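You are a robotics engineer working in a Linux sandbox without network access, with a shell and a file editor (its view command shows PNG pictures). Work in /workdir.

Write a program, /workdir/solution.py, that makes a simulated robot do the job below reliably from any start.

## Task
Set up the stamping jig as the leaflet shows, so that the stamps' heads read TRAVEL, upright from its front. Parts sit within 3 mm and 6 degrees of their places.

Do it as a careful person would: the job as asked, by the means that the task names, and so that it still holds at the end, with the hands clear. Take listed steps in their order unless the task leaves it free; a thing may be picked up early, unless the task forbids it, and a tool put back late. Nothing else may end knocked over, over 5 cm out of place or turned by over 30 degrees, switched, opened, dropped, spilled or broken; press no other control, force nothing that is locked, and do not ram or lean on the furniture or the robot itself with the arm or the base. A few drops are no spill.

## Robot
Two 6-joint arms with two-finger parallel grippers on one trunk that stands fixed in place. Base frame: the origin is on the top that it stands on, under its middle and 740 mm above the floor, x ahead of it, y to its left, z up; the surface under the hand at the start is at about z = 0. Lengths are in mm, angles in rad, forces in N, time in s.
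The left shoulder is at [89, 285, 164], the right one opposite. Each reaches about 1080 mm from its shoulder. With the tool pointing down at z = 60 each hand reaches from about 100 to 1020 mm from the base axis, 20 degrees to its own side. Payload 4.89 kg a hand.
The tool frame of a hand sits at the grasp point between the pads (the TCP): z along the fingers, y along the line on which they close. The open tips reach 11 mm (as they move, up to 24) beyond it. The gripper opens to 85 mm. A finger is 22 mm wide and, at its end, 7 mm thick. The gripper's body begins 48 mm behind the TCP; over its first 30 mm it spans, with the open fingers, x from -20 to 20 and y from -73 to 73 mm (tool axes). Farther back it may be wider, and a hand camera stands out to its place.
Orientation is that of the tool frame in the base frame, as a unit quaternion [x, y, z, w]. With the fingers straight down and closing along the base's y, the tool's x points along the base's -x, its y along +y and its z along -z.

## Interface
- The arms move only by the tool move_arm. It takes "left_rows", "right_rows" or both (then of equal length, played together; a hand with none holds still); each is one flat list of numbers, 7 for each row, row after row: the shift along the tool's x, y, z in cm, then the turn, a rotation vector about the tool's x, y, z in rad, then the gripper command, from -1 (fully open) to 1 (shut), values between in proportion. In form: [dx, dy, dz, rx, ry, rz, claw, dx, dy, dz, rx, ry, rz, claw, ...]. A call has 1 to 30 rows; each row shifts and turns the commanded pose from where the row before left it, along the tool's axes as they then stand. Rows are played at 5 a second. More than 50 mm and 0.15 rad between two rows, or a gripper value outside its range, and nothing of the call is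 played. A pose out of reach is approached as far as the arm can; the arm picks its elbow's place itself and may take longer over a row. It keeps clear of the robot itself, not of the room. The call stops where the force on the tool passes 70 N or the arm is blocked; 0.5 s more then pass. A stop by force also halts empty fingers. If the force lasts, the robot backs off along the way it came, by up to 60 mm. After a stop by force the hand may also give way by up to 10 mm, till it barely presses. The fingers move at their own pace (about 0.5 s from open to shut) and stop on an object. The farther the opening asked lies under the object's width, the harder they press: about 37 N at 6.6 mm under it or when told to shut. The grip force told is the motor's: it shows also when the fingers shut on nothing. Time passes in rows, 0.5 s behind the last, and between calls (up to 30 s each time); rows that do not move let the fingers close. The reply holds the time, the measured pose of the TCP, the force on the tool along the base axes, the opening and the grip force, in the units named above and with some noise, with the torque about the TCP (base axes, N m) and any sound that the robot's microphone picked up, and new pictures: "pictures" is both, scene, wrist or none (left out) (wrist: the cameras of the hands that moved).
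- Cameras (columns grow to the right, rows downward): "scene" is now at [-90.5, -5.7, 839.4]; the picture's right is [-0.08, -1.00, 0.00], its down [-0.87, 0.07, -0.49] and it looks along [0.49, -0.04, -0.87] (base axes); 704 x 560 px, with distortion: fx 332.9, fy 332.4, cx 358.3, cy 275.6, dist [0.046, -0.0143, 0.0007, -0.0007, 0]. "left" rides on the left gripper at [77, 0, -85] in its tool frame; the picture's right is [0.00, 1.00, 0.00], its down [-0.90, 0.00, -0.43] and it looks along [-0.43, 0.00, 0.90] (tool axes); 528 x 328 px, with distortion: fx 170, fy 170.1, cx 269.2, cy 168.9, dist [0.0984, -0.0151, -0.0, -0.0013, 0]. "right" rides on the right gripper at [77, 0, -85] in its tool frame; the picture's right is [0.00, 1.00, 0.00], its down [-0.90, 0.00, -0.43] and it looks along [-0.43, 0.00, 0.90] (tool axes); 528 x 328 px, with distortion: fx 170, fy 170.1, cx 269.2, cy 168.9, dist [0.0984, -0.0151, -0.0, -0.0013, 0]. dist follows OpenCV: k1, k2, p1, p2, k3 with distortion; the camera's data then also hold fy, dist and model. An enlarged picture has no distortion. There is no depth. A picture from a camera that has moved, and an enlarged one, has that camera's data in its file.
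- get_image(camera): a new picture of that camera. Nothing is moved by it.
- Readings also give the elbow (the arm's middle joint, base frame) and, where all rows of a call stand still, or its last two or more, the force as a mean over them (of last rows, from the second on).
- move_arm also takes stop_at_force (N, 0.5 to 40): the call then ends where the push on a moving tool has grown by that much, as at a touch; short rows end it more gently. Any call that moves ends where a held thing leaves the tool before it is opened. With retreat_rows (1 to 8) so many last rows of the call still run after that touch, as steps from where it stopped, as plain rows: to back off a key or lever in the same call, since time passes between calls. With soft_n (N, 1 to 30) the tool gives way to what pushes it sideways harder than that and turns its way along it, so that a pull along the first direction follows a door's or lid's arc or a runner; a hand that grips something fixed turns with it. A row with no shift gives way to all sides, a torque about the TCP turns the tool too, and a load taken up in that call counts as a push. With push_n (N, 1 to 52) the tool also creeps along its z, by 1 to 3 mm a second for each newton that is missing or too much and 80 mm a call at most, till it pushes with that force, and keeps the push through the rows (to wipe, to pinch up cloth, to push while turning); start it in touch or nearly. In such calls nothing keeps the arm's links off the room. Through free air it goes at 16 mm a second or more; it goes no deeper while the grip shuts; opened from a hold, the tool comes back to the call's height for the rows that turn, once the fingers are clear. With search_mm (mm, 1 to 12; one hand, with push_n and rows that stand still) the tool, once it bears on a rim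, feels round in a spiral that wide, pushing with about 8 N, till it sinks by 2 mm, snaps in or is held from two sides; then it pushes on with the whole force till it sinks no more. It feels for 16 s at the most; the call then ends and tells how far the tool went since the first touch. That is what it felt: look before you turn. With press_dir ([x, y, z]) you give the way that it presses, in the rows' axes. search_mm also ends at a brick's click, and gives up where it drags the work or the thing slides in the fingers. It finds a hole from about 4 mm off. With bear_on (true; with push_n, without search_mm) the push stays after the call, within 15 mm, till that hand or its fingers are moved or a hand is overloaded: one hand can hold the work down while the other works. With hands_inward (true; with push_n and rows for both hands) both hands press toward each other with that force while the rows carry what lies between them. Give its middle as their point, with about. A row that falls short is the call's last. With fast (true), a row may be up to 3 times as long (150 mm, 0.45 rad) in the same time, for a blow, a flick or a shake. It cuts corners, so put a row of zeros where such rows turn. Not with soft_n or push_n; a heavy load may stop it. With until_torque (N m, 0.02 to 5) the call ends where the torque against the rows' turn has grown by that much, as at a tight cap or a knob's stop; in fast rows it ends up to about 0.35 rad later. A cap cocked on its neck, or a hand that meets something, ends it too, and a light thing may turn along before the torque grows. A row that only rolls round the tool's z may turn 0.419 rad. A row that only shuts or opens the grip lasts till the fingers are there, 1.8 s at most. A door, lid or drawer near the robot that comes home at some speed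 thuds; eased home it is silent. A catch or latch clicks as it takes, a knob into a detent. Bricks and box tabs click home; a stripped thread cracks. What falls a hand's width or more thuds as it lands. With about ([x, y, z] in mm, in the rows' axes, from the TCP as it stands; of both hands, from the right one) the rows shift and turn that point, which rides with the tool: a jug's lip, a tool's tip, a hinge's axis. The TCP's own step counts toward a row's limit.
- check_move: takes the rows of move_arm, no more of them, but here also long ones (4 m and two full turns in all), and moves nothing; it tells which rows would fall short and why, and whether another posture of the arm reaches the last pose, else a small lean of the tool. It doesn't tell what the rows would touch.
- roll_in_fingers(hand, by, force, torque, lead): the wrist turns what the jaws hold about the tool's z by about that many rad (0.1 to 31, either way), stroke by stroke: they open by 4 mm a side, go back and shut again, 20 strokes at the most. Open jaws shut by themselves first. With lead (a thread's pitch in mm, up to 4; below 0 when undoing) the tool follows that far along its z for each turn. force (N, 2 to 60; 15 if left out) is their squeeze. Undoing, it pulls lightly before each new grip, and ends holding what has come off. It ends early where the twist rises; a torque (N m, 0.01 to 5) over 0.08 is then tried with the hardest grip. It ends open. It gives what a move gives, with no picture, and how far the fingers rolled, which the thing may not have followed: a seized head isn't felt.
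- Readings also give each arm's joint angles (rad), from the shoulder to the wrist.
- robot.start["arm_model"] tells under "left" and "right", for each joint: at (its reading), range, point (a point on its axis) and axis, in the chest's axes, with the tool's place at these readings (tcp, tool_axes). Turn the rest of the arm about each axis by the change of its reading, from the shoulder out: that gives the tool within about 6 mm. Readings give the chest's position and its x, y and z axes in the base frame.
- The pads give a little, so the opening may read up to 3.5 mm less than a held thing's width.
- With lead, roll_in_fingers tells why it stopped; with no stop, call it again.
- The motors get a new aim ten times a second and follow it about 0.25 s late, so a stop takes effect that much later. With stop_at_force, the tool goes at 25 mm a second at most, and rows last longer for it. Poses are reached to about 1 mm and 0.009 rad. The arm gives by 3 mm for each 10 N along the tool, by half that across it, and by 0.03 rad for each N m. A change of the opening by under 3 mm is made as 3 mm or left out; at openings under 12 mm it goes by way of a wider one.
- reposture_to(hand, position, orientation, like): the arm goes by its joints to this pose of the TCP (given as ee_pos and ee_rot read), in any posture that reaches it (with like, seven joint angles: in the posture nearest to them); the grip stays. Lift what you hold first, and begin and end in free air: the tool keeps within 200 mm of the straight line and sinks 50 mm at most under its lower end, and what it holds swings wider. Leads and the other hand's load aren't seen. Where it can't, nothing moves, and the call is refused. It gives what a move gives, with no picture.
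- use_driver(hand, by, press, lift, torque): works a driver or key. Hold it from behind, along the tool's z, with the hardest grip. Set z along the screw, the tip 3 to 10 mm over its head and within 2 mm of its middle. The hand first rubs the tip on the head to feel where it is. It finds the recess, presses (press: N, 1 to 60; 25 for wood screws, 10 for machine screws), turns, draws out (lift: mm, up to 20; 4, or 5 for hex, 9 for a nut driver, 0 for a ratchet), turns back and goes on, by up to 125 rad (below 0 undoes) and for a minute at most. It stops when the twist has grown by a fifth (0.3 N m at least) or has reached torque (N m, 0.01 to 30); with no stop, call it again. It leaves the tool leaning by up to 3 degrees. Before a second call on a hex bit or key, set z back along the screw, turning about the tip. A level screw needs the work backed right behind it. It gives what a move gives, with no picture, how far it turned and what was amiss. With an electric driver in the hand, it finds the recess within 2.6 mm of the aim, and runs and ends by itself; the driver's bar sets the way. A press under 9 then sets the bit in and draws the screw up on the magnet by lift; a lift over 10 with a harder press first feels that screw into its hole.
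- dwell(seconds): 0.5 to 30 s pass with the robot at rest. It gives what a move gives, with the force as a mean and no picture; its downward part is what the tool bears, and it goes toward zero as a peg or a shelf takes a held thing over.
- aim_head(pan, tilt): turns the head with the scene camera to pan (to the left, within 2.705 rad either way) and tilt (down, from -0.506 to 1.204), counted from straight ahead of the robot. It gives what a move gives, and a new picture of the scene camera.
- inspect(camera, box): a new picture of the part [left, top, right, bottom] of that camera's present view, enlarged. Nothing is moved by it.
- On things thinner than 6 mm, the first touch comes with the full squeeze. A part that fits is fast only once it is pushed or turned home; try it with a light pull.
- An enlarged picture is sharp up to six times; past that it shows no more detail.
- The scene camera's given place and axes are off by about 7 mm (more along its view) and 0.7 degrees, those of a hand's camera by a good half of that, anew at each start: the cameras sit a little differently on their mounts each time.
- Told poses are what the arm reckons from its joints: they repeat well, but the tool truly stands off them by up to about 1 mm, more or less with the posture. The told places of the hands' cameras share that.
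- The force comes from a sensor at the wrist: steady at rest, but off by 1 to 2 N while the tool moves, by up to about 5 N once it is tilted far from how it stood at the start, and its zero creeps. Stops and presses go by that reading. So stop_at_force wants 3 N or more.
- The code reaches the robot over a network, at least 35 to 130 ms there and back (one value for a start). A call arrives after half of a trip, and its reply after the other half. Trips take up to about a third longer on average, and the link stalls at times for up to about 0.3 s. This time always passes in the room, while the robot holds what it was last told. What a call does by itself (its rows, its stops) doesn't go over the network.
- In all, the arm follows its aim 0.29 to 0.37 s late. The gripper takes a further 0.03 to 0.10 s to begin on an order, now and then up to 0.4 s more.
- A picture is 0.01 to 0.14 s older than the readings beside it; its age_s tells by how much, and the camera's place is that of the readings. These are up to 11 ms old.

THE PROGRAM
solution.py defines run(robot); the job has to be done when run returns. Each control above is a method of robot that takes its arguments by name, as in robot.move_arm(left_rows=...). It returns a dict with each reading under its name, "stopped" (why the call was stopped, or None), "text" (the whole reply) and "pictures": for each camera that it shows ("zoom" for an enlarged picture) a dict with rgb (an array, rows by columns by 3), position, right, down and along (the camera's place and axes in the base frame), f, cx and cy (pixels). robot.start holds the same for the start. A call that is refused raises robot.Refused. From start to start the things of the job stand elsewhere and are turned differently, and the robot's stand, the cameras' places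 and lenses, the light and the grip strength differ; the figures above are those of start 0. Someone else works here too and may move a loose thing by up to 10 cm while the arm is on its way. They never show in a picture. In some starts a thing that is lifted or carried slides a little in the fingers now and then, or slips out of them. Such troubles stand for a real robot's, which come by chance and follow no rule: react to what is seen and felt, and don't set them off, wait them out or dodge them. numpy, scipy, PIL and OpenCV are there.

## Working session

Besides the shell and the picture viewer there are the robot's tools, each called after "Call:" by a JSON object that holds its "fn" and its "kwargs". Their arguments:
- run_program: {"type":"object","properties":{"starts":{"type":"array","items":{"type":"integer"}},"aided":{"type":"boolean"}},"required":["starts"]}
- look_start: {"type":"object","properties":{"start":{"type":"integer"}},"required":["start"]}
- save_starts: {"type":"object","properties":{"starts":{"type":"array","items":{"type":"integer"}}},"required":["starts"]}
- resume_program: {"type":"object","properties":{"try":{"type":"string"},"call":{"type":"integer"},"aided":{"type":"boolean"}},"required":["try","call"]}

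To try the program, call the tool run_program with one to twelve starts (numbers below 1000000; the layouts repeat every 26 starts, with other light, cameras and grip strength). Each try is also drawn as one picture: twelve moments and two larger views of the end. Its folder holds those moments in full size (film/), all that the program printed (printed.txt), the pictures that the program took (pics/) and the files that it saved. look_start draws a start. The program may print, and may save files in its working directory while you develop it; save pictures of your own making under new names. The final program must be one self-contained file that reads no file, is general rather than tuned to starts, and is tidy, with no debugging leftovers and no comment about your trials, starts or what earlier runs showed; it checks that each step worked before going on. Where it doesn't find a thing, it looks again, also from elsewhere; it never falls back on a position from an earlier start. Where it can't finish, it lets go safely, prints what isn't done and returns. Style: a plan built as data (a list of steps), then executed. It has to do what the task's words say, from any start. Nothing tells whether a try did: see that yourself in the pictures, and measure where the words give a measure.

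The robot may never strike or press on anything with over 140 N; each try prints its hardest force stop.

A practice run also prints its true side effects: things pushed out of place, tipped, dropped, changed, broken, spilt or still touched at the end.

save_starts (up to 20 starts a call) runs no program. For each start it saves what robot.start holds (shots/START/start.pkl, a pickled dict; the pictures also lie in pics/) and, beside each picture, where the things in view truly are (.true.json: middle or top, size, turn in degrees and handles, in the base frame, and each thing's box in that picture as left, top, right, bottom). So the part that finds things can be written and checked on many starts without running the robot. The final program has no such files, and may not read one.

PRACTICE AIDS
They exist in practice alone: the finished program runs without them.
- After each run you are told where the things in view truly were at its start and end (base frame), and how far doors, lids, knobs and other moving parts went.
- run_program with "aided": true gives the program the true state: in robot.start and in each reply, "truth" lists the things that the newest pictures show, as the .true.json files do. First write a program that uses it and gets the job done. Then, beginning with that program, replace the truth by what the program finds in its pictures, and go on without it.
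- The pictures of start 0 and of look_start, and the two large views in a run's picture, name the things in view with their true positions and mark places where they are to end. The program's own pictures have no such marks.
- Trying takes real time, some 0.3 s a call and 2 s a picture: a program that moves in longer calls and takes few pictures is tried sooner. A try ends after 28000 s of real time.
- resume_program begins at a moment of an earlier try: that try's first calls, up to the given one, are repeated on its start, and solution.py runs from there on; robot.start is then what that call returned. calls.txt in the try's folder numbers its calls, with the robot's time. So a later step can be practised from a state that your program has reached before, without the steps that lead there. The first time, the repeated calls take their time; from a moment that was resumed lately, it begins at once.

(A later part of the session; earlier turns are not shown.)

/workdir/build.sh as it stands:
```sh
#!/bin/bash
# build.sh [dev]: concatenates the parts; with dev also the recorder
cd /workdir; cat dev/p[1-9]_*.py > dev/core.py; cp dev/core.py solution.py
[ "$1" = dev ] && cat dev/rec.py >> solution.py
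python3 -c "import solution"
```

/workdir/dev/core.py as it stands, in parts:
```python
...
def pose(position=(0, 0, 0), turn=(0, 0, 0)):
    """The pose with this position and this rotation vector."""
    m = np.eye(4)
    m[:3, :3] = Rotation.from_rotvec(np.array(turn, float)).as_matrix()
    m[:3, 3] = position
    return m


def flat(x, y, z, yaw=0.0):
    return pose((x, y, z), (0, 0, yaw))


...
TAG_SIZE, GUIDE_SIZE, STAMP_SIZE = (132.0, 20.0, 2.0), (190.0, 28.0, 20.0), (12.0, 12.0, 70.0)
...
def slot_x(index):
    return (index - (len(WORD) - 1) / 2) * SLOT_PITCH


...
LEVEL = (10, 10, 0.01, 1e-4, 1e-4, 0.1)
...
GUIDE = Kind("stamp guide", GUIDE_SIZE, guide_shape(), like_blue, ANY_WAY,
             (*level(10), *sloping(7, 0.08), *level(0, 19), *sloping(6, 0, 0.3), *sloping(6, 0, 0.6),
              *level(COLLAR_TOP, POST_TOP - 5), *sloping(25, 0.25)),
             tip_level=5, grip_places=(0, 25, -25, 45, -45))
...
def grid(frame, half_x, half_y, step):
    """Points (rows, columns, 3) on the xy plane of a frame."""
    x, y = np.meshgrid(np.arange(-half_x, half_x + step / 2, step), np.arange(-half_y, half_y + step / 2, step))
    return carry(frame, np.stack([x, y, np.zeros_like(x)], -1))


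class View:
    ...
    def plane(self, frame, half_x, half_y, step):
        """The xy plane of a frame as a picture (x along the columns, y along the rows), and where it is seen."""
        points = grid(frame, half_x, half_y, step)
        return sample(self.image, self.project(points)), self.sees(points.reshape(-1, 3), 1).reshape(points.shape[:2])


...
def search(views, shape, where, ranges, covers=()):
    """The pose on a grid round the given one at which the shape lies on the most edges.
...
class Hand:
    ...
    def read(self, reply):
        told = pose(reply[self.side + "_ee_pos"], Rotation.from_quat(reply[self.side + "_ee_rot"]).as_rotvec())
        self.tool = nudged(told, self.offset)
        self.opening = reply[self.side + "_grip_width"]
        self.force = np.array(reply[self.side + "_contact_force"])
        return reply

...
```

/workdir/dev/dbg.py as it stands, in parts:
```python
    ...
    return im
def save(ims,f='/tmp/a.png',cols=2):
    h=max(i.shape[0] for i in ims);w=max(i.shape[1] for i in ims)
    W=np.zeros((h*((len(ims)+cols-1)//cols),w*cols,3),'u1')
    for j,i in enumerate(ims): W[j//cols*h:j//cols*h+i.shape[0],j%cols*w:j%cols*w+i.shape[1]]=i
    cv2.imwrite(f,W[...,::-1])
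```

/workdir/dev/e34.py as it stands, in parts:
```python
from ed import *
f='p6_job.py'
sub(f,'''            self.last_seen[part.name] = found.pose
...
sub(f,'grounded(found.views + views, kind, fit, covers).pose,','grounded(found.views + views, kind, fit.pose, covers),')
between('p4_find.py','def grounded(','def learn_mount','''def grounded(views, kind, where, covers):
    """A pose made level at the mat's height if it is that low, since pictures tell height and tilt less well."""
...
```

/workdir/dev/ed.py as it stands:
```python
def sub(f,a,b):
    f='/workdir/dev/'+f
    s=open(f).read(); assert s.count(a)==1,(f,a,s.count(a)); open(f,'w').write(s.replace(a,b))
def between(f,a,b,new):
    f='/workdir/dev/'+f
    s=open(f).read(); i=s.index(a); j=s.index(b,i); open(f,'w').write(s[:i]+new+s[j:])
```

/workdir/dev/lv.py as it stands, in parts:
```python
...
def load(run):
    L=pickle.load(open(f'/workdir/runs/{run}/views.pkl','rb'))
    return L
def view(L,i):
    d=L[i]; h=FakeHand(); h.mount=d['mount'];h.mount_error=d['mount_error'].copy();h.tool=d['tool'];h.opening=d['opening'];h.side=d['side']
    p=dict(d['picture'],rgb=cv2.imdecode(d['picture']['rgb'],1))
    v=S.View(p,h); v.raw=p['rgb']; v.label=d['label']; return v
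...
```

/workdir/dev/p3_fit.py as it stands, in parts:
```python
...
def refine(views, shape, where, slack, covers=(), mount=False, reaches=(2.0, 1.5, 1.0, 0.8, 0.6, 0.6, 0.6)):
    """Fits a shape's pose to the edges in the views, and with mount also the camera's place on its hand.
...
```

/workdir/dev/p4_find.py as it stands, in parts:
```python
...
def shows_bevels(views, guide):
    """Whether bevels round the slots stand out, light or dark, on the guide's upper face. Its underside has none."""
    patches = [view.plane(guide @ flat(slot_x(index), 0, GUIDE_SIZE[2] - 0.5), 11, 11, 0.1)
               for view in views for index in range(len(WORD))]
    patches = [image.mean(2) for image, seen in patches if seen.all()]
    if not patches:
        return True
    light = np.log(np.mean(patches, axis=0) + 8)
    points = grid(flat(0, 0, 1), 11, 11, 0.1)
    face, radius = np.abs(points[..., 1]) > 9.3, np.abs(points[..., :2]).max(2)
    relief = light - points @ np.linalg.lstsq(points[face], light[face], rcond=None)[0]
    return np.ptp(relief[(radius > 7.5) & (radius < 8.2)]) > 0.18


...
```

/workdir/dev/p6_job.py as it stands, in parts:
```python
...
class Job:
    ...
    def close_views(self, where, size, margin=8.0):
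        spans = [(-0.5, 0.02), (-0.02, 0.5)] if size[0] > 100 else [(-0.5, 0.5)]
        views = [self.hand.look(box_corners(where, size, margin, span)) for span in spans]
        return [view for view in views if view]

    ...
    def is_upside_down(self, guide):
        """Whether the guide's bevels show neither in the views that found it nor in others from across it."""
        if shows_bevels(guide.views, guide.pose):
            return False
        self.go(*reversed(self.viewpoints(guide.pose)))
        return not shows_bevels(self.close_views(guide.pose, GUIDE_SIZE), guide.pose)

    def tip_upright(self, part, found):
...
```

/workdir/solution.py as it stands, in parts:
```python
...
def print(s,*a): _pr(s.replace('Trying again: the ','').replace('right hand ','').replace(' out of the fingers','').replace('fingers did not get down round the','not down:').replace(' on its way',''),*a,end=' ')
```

```bash
cd /workdir; for r in 2 11 14 20; do echo == $r; grep -n "shows_bevels\|> is_upside" runs/042_start$r/trace.txt | cut -c1-200; done; cat dev/lv.py; sed -n 1,80p dev/p3_fit.py
```

```text
== 2
41:  60.9   > is_upside_down (stamp guide28.0[296.2 -221.8 10.0 | 81.9 -0.2 -0.6](v20, v21))
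42:  60.9     shows_bevels ((v20, v21)) -> True 
68: 110.7   > is_upside_down (stamp guide28.0[130.1 99.5 -0.0 | 90.1 -0.0 -0.0](v26, v27))
69: 110.7     shows_bevels ((v26, v27)) -> True 
113: 211.2   > is_upside_down (stamp guide28.0[129.5 97.4 0.0 | -89.7 -0.0 0.0](v36, v37))
114: 211.2     shows_bevels ((v36, v37)) -> False 
115: 222.0     shows_bevels ((v38, v39)) -> False 
159: 328.7   > is_upside_down (stamp guide28.0[128.8 98.9 0.0 | 90.2 -0.0 -0.0](v48, v49))
160: 328.7     shows_bevels ((v48, v49)) -> True 
== 11
41:  63.0   > is_upside_down (stamp guide28.0[298.9 -268.8 9.6 | 93.9 0.3 -0.8](v20, v21))
42:  63.0     shows_bevels ((v20, v21)) -> True 
68: 112.1   > is_upside_down (stamp guide28.0[127.4 159.3 0.0 | 135.2 0.0 -0.0](v26, v27))
69: 112.1     shows_bevels ((v26, v27)) -> True 
113: 216.4   > is_upside_down (stamp guide28.0[127.8 160.0 0.0 | -44.9 -0.0 0.0](v36, v37))
114: 216.4     shows_bevels ((v36, v37)) -> False 
115: 227.3     shows_bevels ((v38, v39)) -> True 
== 14
41:  60.7   > is_upside_down (stamp guide28.0[383.6 -299.5 10.0 | 117.3 0.5 -0.3](v20, v21))
42:  60.7     shows_bevels ((v20, v21)) -> True 
68: 114.1   > is_upside_down (stamp guide28.0[129.1 160.2 0.0 | 134.9 0.0 -0.0](v26, v27))
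69: 114.1     shows_bevels ((v26, v27)) -> True 
113: 212.2   > is_upside_down (stamp guide28.0[129.5 162.4 0.0 | -45.3 -0.0 0.0](v36, v37))
114: 212.2     shows_bevels ((v36, v37)) -> False 
115: 223.0     shows_bevels ((v38, v39)) -> True 
159: 328.2   > is_upside_down (stamp guide28.0[130.3 159.1 0.0 | 134.3 -0.0 -0.0](v48, v49))
160: 328.2     shows_bevels ((v48, v49)) -> True 
204: 428.4   > is_upside_down (stamp guide28.0[131.3 159.4 0.0 | -46.1 -0.0 0.0](v58, v59))
205: 428.4     shows_bevels ((v58, v59)) -> False 
206: 439.2     shows_bevels ((v60, v61)) -> False 
257: 544.8   > is_upside_down (stamp guide28.0[131.0 156.5 0.0 | 133.5 -0.0 -0.0](v70, v71))
258: 544.8     shows_bevels ((v70, v71)) -> True 
== 20
41:  63.5   > is_upside_down (stamp guide28.0[357.2 -191.1 9.7 | 95.5 0.3 -0.3](v20, v21))
42:  63.5     shows_bevels ((v20, v21)) -> True 
68: 114.9   > is_upside_down (stamp guide28.0[131.1 100.4 -0.0 | 90.0 0.0 -0.0](v26, v27))
69: 114.9     shows_bevels ((v26, v27)) -> True 
94: 153.8   > is_upside_down (stamp guide28.0[130.5 101.0 -0.0 | 89.9 -0.0 -0.0](v32, v33))
95: 153.8     shows_bevels ((v32, v33)) -> True 
133: 212.7   > is_upside_down (stamp guide28.0[218.0 33.9 0.0 | 134.2 0.0 -0.0](v46, v47))
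134: 212.7     shows_bevels ((v46, v47)) -> False 
135: 218.4     shows_bevels ((v48, v49)) -> False 
184: 325.7   > is_upside_down (stamp guide28.0[178.2 73.1 -0.0 | 134.5 0.0 -0.0](v63, v64))
185: 325.7     shows_bevels ((v63, v64)) -> True 
import sys,pickle,cv2,numpy as np,math
sys.path.insert(0,'/workdir/dev')
import core as S
from dbg import *
def load(run):
    L=pickle.load(open(f'/workdir/runs/{run}/views.pkl','rb'))
    return L
def view(L,i):
    d=L[i]; h=FakeHand(); h.mount=d['mount'];h.mount_error=d['mount_error'].copy();h.tool=d['tool'];h.opening=d['opening'];h.side=d['side']
    p=dict(d['picture'],rgb=cv2.imdecode(d['picture']['rgb'],1))
    v=S.View(p,h); v.raw=p['rgb']; v.label=d['label']; return v
def tag(im,t):
    im=np.ascontiguousarray(im); cv2.putText(im,t,(5,18),0,0.6,(255,255,0),2); return im
if __name__=='__main__':
    import glob
    run=glob.glob('/workdir/runs/%s*'%sys.argv[1])[0].split('/')[-1]
    L=load(run); cols=int(sys.argv[2])
    save([tag(view(L,int(i)).raw.copy(),i) for i in sys.argv[3:]],cols=cols)


# ---------------------------------------------------------------- pictures

def camera_pose(picture):
    m = np.eye(4)
    m[:3] = np.column_stack([picture[key] for key in ("right", "down", "along", "position")])
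    return m


def sample(image, pixels, border=cv2.BORDER_REPLICATE):
    """The image's values at an array (rows, columns, 2) of pixel places."""
    return cv2.remap(image, pixels.astype(np.float32), None, cv2.INTER_LINEAR, borderMode=border)


def grid(frame, half_x, half_y, step):
    """Points (rows, columns, 3) on the xy plane of a frame."""
    x, y = np.meshgrid(np.arange(-half_x, half_x + step / 2, step), np.arange(-half_y, half_y + step / 2, step))
    return carry(frame, np.stack([x, y, np.zeros_like(x)], -1))


class View:
    """An enlarged picture of a hand camera, with the tool as it stood then."""

    def __init__(self, picture, hand):
        self.hand = hand
        self.told = camera_pose(picture)
        self.tool = self.told @ inverse(hand.mount)
        self.solids = gripper_solids(hand.opening)
        self.focal = picture["f"]
        self.centre = np.array([picture["cx"], picture["cy"]])
        self.image = cv2.GaussianBlur(picture["rgb"].astype(np.float32), (0, 0), 0.7)

    @property
    def camera(self):
        return self.told @ self.hand.mount_error

    def project(self, points):
        local = carry(inverse(self.camera), points)
        return local[..., :2] / np.maximum(local[..., 2:], 1.0) * self.focal + self.centre

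    def sees(self, points, margin=4):
        """Which points are inside the picture and not behind the gripper."""
        pixels = self.project(points)
        inside = ((pixels > margin) & (pixels < np.array(self.image.shape[1::-1]) - 1 - margin)).all(1)
        to_tool = inverse(self.tool)
        return inside & ~hidden(carry(to_tool, points), carry(to_tool, self.camera[:3, 3]), self.solids)

    def plane(self, frame, half_x, half_y, step):
        """The xy plane of a frame as a picture (x along the columns, y along the rows), and where it is seen."""
        points = grid(frame, half_x, half_y, step)
        return sample(self.image, self.project(points)), self.sees(points.reshape(-1, 3), 1).reshape(points.shape[:2])


# ---------------------------------------------------------------- fitting a shape to pictures

class Edges:
    """How the picture changes across each edge point of a shape that one view shows."""

    STEP = 0.5

    def __init__(self, view, shape, where, reach, covers=()):
        eye = view.camera[:3, 3]
        world = carry(where, shape.points)
        seen = view.sees(world) & ~hidden(shape.points, carry(inverse(where), eye), shape.solids)
        for frame, solids in covers:
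            seen &= ~hidden(carry(inverse(frame), world), carry(inverse(frame), eye), solids)
        self.view, self.points = view, shape.points[seen]
        if not seen.any():
            return
        world = world[seen]
        self.pixels = view.project(world)
        along = unit(view.project(world + 0.1 * shape.tangents[seen] @ where[:3, :3].T) - self.pixels)
        self.normals = along[:, ::-1] * (1, -1)
        self.scale = view.focal / carry(inverse(view.camera), world)[:, 2]
        span = math.ceil((reach * self.scale.max() + 4) / self.STEP)
        self.offsets = np.arange(-span, span + 1) * self.STEP
        across = self.pixels[:, None] + self.offsets[:, None] * self.normals[:, None]
        colour = np.mean([sample(view.image, across + k * along[:, None]) for k in (-1.5, 0, 1.5)], axis=0)
        self.slope = np.linalg.norm(np.gradient(colour, self.STEP, axis=1), axis=2)
```

```bash
cd /workdir; cat > dev/t60.py <<'E'
from t20 import *
import glob,re
ims=[]
def patches(views,guide):
    p=[view_.plane(guide @ S.flat(S.slot_x(i), 0, S.GUIDE_SIZE[2] - 0.5), 11, 11, 0.1) for view_ in views for i in range(6)]
    return [im.mean(2) for im,seen in p if seen.all()]
for d in sorted(glob.glob('/workdir/runs/04[12]_*')):
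    run=d.split('/')[-1]; L=load(run); g=None
    for l in open(d+'/trace.txt'):
        m=re.search(r'> is_upside_down \(stamp guide28.0\[(\S+) (\S+) (\S+) \| (\S+) (\S+) (\S+)\]',l)
        if m:
            v=[float(x) for x in m.groups()]; g=S.pose(v[:3],Rotation.from_euler('ZYX',v[3:],degrees=True).as_rotvec())
        m=re.search(r'shows_bevels \(\((.*)\)\) -> (\w+)',l)
        if m and m[1]:
            V=[view(L,int(x.strip()[1:])) for x in m[1].split(',') if x.strip()]
            p=patches(V,g)
            if not p: print(run,m[1],'none'); continue
            a=np.mean(p,0); im=np.clip(a*128/np.median(a[:15]),0,255).astype(np.uint8)
            im=cv2.cvtColor(im,cv2.COLOR_GRAY2RGB); cv2.putText(im,run[2:].replace('start','')+' '+m[1].split(',')[0]+' '+m[2][0]+str(len(p)),(3,14),0,0.5,(255,255,0),1)
            ims.append(im)
W=8
while len(ims)%W: ims.append(ims[0]*0)
cv2.imwrite('/tmp/a.png',np.vstack([np.hstack(ims[i:i+W]) for i in range(0,len(ims),W)])[...,::-1])
E
cd dev; python3 t60.py
```

```text
(no output)
```

View /tmp/a.png

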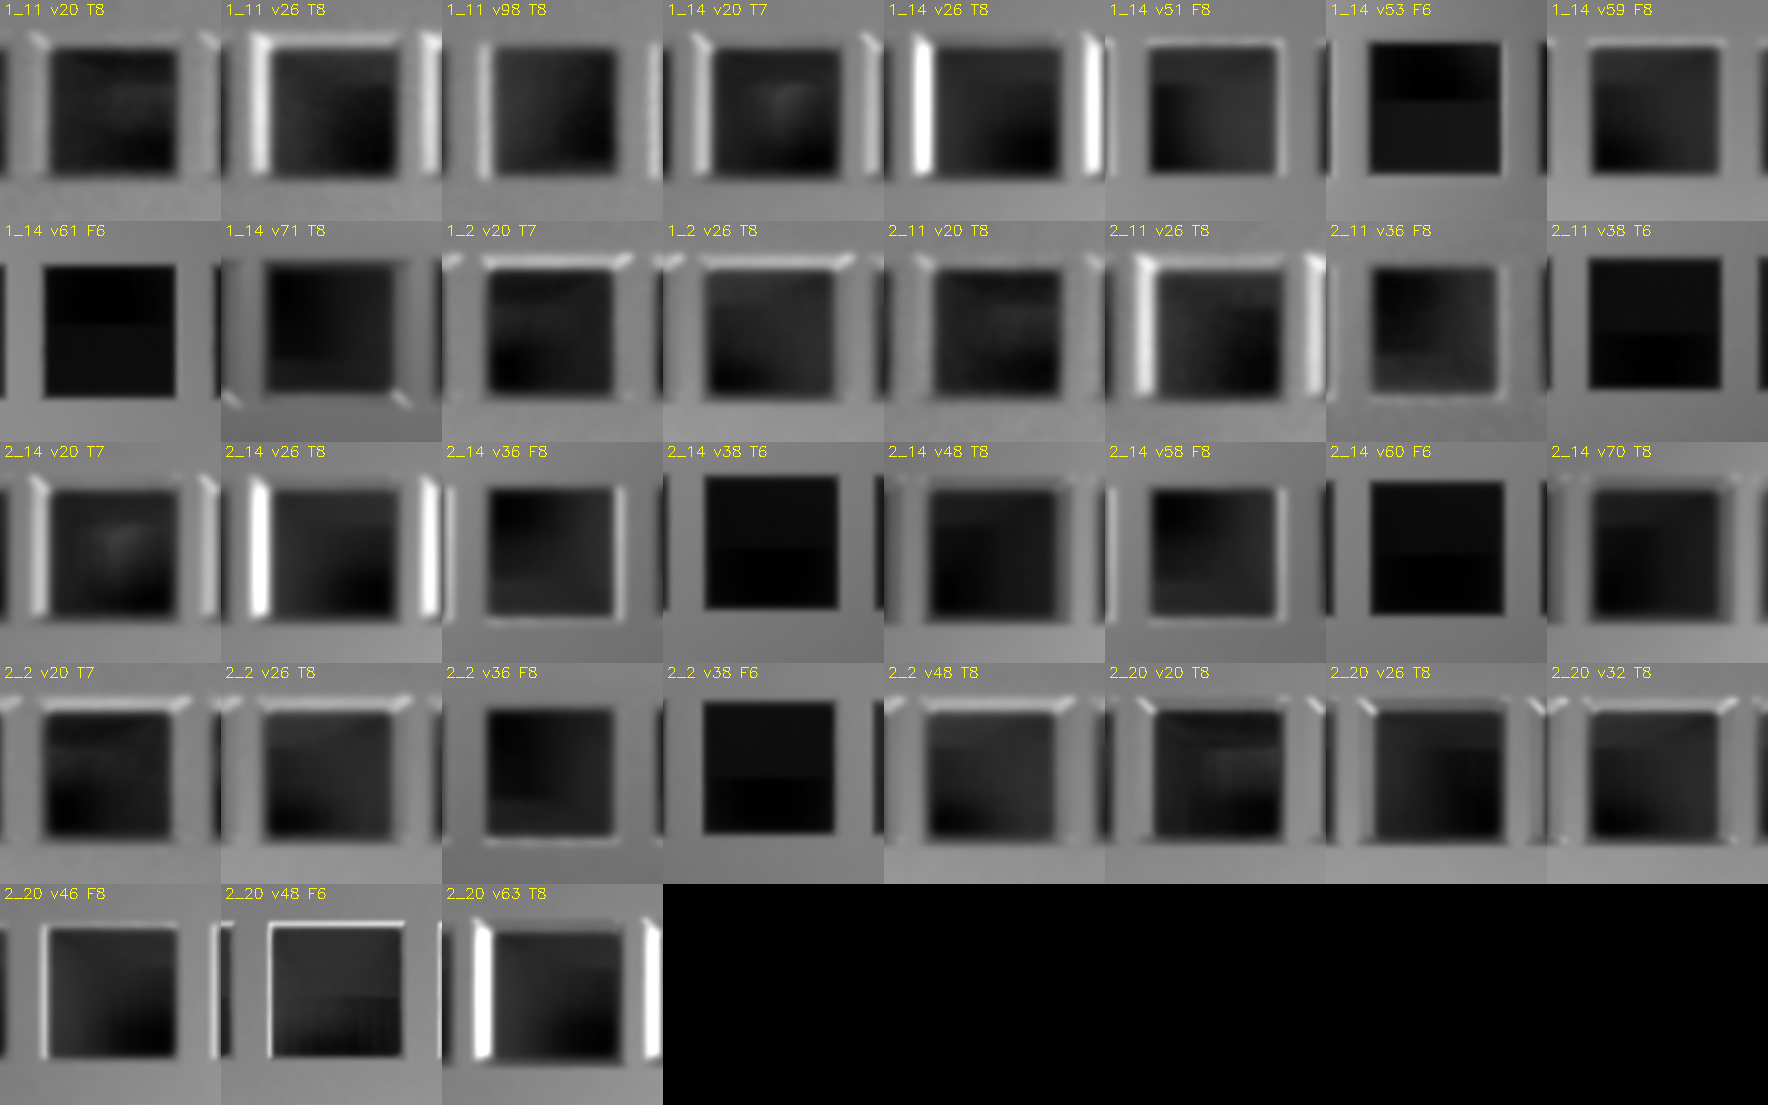

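```bash
cd /workdir; cat > dev/t61.py <<'E'
from t20 import *
import glob,re
def val(views,guide):
    p=[view_.plane(guide @ S.flat(S.slot_x(i), 0, S.GUIDE_SIZE[2] - 0.5), 11, 11, 0.1) for view_ in views for i in range(6)]
    p=[im.mean(2) for im,seen in p if seen.all()]
    if not p: return None
    light = np.log(np.mean(p, axis=0) + 8)
    points = S.grid(S.flat(0, 0, 1), 11, 11, 0.1)
    face = np.abs(points[..., 1]) > 9.5
    relief = light - points @ np.linalg.lstsq(points[face], light[face], rcond=None)[0]
    hole = (relief < -0.35) & (np.abs(points[...,0])<9)
    c=points[hole].mean(0)
    radius = np.abs(points - c).max(2)
    r0=np.abs(points[...,:2]).max(2)
    return np.ptp(relief[(r0 > 7.5) & (r0 < 8.2)]),np.ptp(relief[(radius > 7.5) & (radius < 8.2)]),c[:2].round(2)
for d in sorted(glob.glob('/workdir/runs/0[34]*')):
    run=d.split('/')[-1]
    try: tr=open(d+'/trace.txt').read()
    except: continue
    if 'shows_bevels' not in tr: continue
    L=load(run); g=None
    for l in tr.split('\n'):
        m=re.search(r'> is_upside_down \(stamp guide28.0\[(\S+) (\S+) (\S+) \| (\S+) (\S+) (\S+)\]',l)
        if m:
            v=[float(x) for x in m.groups()]; g=S.pose(v[:3],Rotation.from_euler('ZYX',v[3:],degrees=True).as_rotvec())
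        m=re.search(r'shows_bevels \(\((.*)\)\) -> (\w+)',l)
        if m and m[1] and g is not None:
            V=[view(L,int(x.strip()[1:])) for x in m[1].split(',') if x.strip()]
            r=val(V,g)
            if r: print(run,m[1][:4],m[2][0],'%.2f %.2f'%r[:2],r[2])
E
cd dev; python3 t61.py | column -c 200
```

```text
bash: column: command not found
Exception ignored on flushing sys.stdout:
BrokenPipeError: [Errno 32] Broken pipe
```

```bash
cd /workdir/dev; python3 t61.py | paste - - 
```

```text
035_start11 v16, T 0.35 0.37 [0.36 0.28]	035_start11 v24, T 0.56 0.66 [ 0.29 -0.53]
035_start14 v16, T 0.44 0.53 [0.45 0.38]	035_start2 v16, T 0.41 0.43 [-0.32  0.34]
035_start2 v27, F 0.41 0.28 [-0.24  0.4 ]	035_start2 v29, T 0.82 0.77 [-0.11  0.27]
035_start20 v16, T 0.48 0.52 [-0.27  0.4 ]	035_start4 v16, T 0.41 0.52 [0.28 0.52]
035_start4 v24, T 0.43 0.48 [ 0.33 -0.39]	036_start14 v20, T 0.46 0.57 [0.44 0.34]
036_start14 v28, F 0.41 0.20 [-0.32  0.19]	036_start14 v30, T 0.68 0.28 [-0.43 -0.21]
036_start2 v20, T 0.40 0.40 [-0.4   0.37]	036_start2 v28, F 0.40 0.26 [ 0.34 -0.34]
036_start2 v30, T 0.77 0.81 [ 0.18 -0.46]	036_start20 v20, T 0.37 0.44 [0.3  0.34]
036_start20 v28, F 0.49 0.22 [-0.37  0.14]	036_start20 v30, T 0.75 0.45 [-0.33  0.12]
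036_start8 v20, T 0.27 0.42 [0.53 0.34]	036_start8 v28, F 0.47 0.24 [-0.36  0.11]
036_start8 v30, F 0.84 0.85 [-1.29  0.53]	036_start8 v38, T 0.54 0.72 [-0.63 -0.25]
037_start14 v20, T 0.47 0.54 [0.45 0.38]	037_start14 v28, T 0.37 0.22 [-0.27  0.16]
037_start2 v20, T 0.42 0.43 [-0.31  0.34]	037_start2 v28, T 0.34 0.24 [ 0.23 -0.31]
040_start11 v20, T 0.29 0.34 [0.4  0.32]	040_start11 v26, T 0.53 0.62 [0.59 0.47]
040_start11 v39, T 0.37 0.42 [0.46 0.34]	040_start11 v45, T 0.38 0.49 [0.33 0.51]
040_start11 v67, T 0.37 0.46 [-0.23  0.41]	040_start11 v73, T 0.45 0.53 [-0.24  0.43]
040_start11 v108 T 0.41 0.48 [-0.28  0.4 ]	040_start11 v114 T 0.46 0.55 [-0.28  0.49]
040_start11 v127 F 0.07 0.06 [0.28 0.04]	040_start11 v129 F 0.07 0.07 [-0.01  0.37]
040_start14 v20, T 0.43 0.52 [0.44 0.36]	040_start14 v26, T 0.79 0.89 [0.55 0.25]
040_start2 v20, T 0.38 0.41 [-0.34  0.42]	040_start2 v26, T 0.45 0.51 [-0.3   0.54]
040_start2 v44, F 0.08 0.09 [0.34 0.15]	040_start2 v46, F 0.04 0.03 [0.44 0.31]
040_start2 v52, F 0.07 0.09 [0.29 0.13]	040_start2 v54, T 0.21 0.04 [0.56 0.7 ]
041_start11 v20, T 0.31 0.35 [0.37 0.26]	041_start11 v26, T 0.53 0.59 [0.53 0.47]
041_start11 v98, T 0.22 0.33 [0.51 0.15]	041_start14 v20, T 0.43 0.50 [0.45 0.38]
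041_start14 v26, T 0.80 0.93 [0.54 0.31]	041_start14 v51, F 0.10 0.16 [-0.43  0.08]
041_start14 v53, F 0.11 0.12 [-0.26 -0.24]	041_start14 v59, F 0.10 0.10 [-0.28  0.16]
041_start14 v61, F 0.02 0.02 [-0.11  0.  ]	041_start14 v71, T 0.38 0.47 [-0.15 -0.42]
041_start2 v20, T 0.42 0.43 [-0.25  0.33]	041_start2 v26, T 0.45 0.51 [-0.36  0.49]
042_start11 v20, T 0.30 0.37 [0.41 0.29]	042_start11 v26, T 0.54 0.62 [0.65 0.54]
042_start11 v36, F 0.09 0.15 [-0.39 -0.22]	042_start11 v38, T 0.35 0.04 [-0.25 -0.76]
042_start14 v20, T 0.44 0.53 [0.43 0.33]	042_start14 v26, T 0.77 0.87 [0.5  0.36]
042_start14 v36, F 0.12 0.27 [-0.34 -0.1 ]	042_start14 v38, T 0.83 0.03 [-0.17 -0.95]
042_start14 v48, T 0.28 0.26 [0.18 0.29]	042_start14 v58, F 0.07 0.18 [-0.37 -0.06]
042_start14 v60, F 0.11 0.04 [ 0.07 -0.4 ]	042_start14 v70, T 0.31 0.28 [0.15 0.29]
042_start2 v20, T 0.38 0.40 [-0.35  0.41]	042_start2 v26, T 0.42 0.51 [-0.33  0.49]
042_start2 v36, F 0.07 0.10 [-0.31 -0.18]	042_start2 v38, F 0.20 0.04 [-0.39 -0.52]
042_start2 v48, T 0.42 0.48 [-0.38  0.54]	042_start20 v20, T 0.39 0.49 [0.38 0.28]
042_start20 v26, T 0.46 0.58 [0.32 0.4 ]	042_start20 v32, T 0.46 0.51 [-0.4   0.52]
042_start20 v46, F 0.05 0.16 [0.37 0.  ]	042_start20 v48, F 0.15 0.06 [ 0.65 -0.09]
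042_start20 v63, T 0.78 1.01 [0.69 0.39]	
```

```bash
cd /workdir/dev; sed -e 's/r=val(V,g)/r=val(V,g); r2=val(V,S.refine(V,S.GUIDE.shape,g,S.LEVEL).pose)/' -e "s/print(run,m\[1\]\[:4\],m\[2\]\[0\],'%.2f %.2f'%r\[:2\],r\[2\])/print(run,m[1][:4],m[2][0],'%.2f %.2f'%(r[0],r2[0]))/" -e 's/runs\/0\[34\]\*/runs\/04*/' t61.py > t62.py; python3 t62.py | paste - - - -
```

```text
040_start11 v20, T 0.29 0.28	040_start11 v26, T 0.53 0.53	040_start11 v39, T 0.37 0.37	040_start11 v45, T 0.38 0.39
040_start11 v67, T 0.37 0.37	040_start11 v73, T 0.45 0.44	040_start11 v108 T 0.41 0.41	040_start11 v114 T 0.46 0.46
040_start11 v127 F 0.07 0.06	040_start11 v129 F 0.07 0.10	040_start14 v20, T 0.43 0.43	040_start14 v26, T 0.79 0.78
040_start2 v20, T 0.38 0.39	040_start2 v26, T 0.45 0.45	040_start2 v44, F 0.08 0.07	040_start2 v46, F 0.04 0.03
040_start2 v52, F 0.07 0.08	040_start2 v54, T 0.21 0.05	041_start11 v20, T 0.31 0.31	041_start11 v26, T 0.53 0.53
041_start11 v98, T 0.22 0.22	041_start14 v20, T 0.43 0.42	041_start14 v26, T 0.80 0.80	041_start14 v51, F 0.10 0.10
041_start14 v53, F 0.11 0.12	041_start14 v59, F 0.10 0.10	041_start14 v61, F 0.02 0.02	041_start14 v71, T 0.38 0.37
041_start2 v20, T 0.42 0.42	041_start2 v26, T 0.45 0.45	042_start11 v20, T 0.30 0.30	042_start11 v26, T 0.54 0.54
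042_start11 v36, F 0.09 0.09	042_start11 v38, T 0.35 0.04	042_start14 v20, T 0.44 0.44	042_start14 v26, T 0.77 0.77
042_start14 v36, F 0.12 0.11	042_start14 v38, T 0.83 0.02	042_start14 v48, T 0.28 0.28	042_start14 v58, F 0.07 0.07
042_start14 v60, F 0.11 0.03	042_start14 v70, T 0.31 0.31	042_start2 v20, T 0.38 0.38	042_start2 v26, T 0.42 0.43
042_start2 v36, F 0.07 0.07	042_start2 v38, F 0.20 0.03	042_start2 v48, T 0.42 0.41	042_start20 v20, T 0.39 0.40
042_start20 v26, T 0.46 0.45	042_start20 v32, T 0.46 0.46	042_start20 v46, F 0.05 0.04	042_start20 v48, F 0.15 0.03
042_start20 v63, T 0.78 0.81			
```

```bash
cd /workdir/dev; python3 - <<'E'
from ed import *
sub('p6_job.py','''        return not shows_bevels(self.close_views(guide.pose, GUIDE_SIZE), guide.pose)
''','''        views = self.close_views(guide.pose, GUIDE_SIZE)
        return not shows_bevels(views, refine(views, GUIDE.shape, guide.pose, LEVEL).pose)
''')
sub('p4_find.py',') > 0.18\n',') > 0.24\n') if False else None
sub('p4_find.py','(radius < 8.2)]) > 0.18','(radius < 8.2)]) > 0.23')
E
sed -n 80,170p p3_fit.py; cd ..; ./build.sh dev
```

```text
        self.slope = np.linalg.norm(np.gradient(colour, self.STEP, axis=1), axis=2)
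        contrast = self.slope / (np.linalg.norm(colour, axis=2) + 60)
        self.strength = contrast ** 2 / (contrast ** 2 + 0.04 ** 2)

    def motion(self, where):
        """Pixels that each point goes across its edge for a shift or turn of the thing, and of the camera."""
        to_camera = inverse(self.view.camera) @ where
        local = carry(to_camera, self.points)
        push = np.c_[self.normals, -(self.normals * local[:, :2]).sum(1) / local[:, 2]] * self.scale[:, None]
        own = push @ to_camera[:3, :3]
        return np.c_[own, np.cross(self.points, own)], -np.c_[push, np.cross(local, push)]

    def nearest(self, reach):
        """The offset in pixels of the likeliest edge near each point, and how clear that edge is."""
        window = np.maximum(reach * self.scale, 1.5)[:, None]
        slope = self.slope
        peak = (slope >= np.roll(slope, 1, 1)) & (slope > np.roll(slope, -1, 1)) & (np.abs(self.offsets) <= window)
        merit = peak * np.sqrt(slope) * self.strength * np.exp(-(self.offsets / window) ** 2)
        rows, best = np.arange(len(slope)), merit[:, 1:-1].argmax(1) + 1
        before, top, after = slope[rows, best - 1], slope[rows, best], slope[rows, best + 1]
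        fine = np.clip(0.5 * (before - after) / np.minimum(before - 2 * top + after, -1e-6), -1, 1)
        return self.offsets[best] + fine * self.STEP, peak[rows, best] * self.strength[rows, best]


def edges_in(views, shape, where, reach, covers):
    found = [Edges(view, shape, where, reach, covers) for view in views]
    return [edges for edges in found if len(edges.points)]


def search(views, shape, where, ranges, covers=()):
    """The pose on a grid round the given one at which the shape lies on the most edges.

    ranges maps an axis (0 to 2 shifts, 3 to 5 turns) to how far it is searched either way.
    """
    radius = np.linalg.norm(shape.points, axis=1).max()
    sizes = {axis: span * (radius if axis > 2 else 1) for axis, span in ranges.items()}
    spacing = max(0.6, (np.prod([2 * size for size in sizes.values()]) / 6000) ** (1 / len(sizes)))
    ticks = [np.linspace(-ranges[a], ranges[a], 2 * math.ceil(sizes[a] / spacing) + 1) if a in ranges else [0.0]
             for a in range(6)]
    grid = np.stack(np.meshgrid(*ticks), -1).reshape(-1, 6)
    merit = np.zeros(len(grid))
    for edges in edges_in(views, shape, where, 0.75 * sum(sizes.values()), covers):
        blur = max(0.35 * spacing * edges.scale.mean() / Edges.STEP, 1.0)
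        strength = cv2.GaussianBlur(edges.strength.astype(np.float32), (0, 1), blur)
        columns = np.rint((edges.motion(where)[0] @ grid.T - edges.offsets[0]) / Edges.STEP).astype(int)
        merit += np.take_along_axis(strength, np.clip(columns, 0, len(edges.offsets) - 1), 1).sum(0)
    best = grid[merit.argmax()]
    return where @ pose(best[:3], best[3:])


GOOD_FIT, SURE_FIT = 0.6, 0.85


@dataclass
class Fit:
    pose: np.ndarray
    score: float
    count: int


def refine(views, shape, where, slack, covers=(), mount=False, reaches=(2.0, 1.5, 1.0, 0.8, 0.6, 0.6, 0.6)):
    """Fits a shape's pose to the edges in the views, and with mount also the camera's place on its hand.

    slack tells how far the pose may be off along and about its own axes. The score is the
    share of the visible edge points that lie on a clear edge.
    """
    if not views:
        return Fit(where, 0.0, 0)
    hand, first = views[0].hand, where
    stiffness = 1 / np.r_[slack, [8.0] * 3 + [0.012] * 3 if mount else [1e-6] * 6] ** 2
    score, count = 0.0, 0
    for reach in reaches:
        found = edges_in(views, shape, where, reach, covers)
        if not found:
            break
        rates = np.vstack([np.hstack(edges.motion(where)) for edges in found])
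        offsets, clear = np.hstack([edges.nearest(reach) for edges in found])
        scale = np.hstack([edges.scale for edges in found])
        tolerance = np.maximum(0.35 * reach * scale, 0.6)
        strayed = np.r_[difference(first, where), difference(np.eye(4), hand.mount_error) * mount]
        step = np.zeros(12)
        for _ in range(4):
            weights = 0.25 * clear / (1 + ((offsets - rates @ step) / tolerance) ** 2)
            step = np.linalg.solve(rates.T * weights @ rates + np.diag(stiffness),
                                   rates.T @ (weights * offsets) - stiffness * strayed)
        where = where @ pose(step[:3], step[3:6])
        if mount:
            hand.mount_error = hand.mount_error @ pose(step[6:9], step[9:])
        on_edge = np.abs(offsets - rates @ step) < np.maximum(0.4 * scale, 1.0)
        score, count = float(np.mean(on_edge & (clear > 0.3))), len(offsets)
    return Fit(where, score, count)
```

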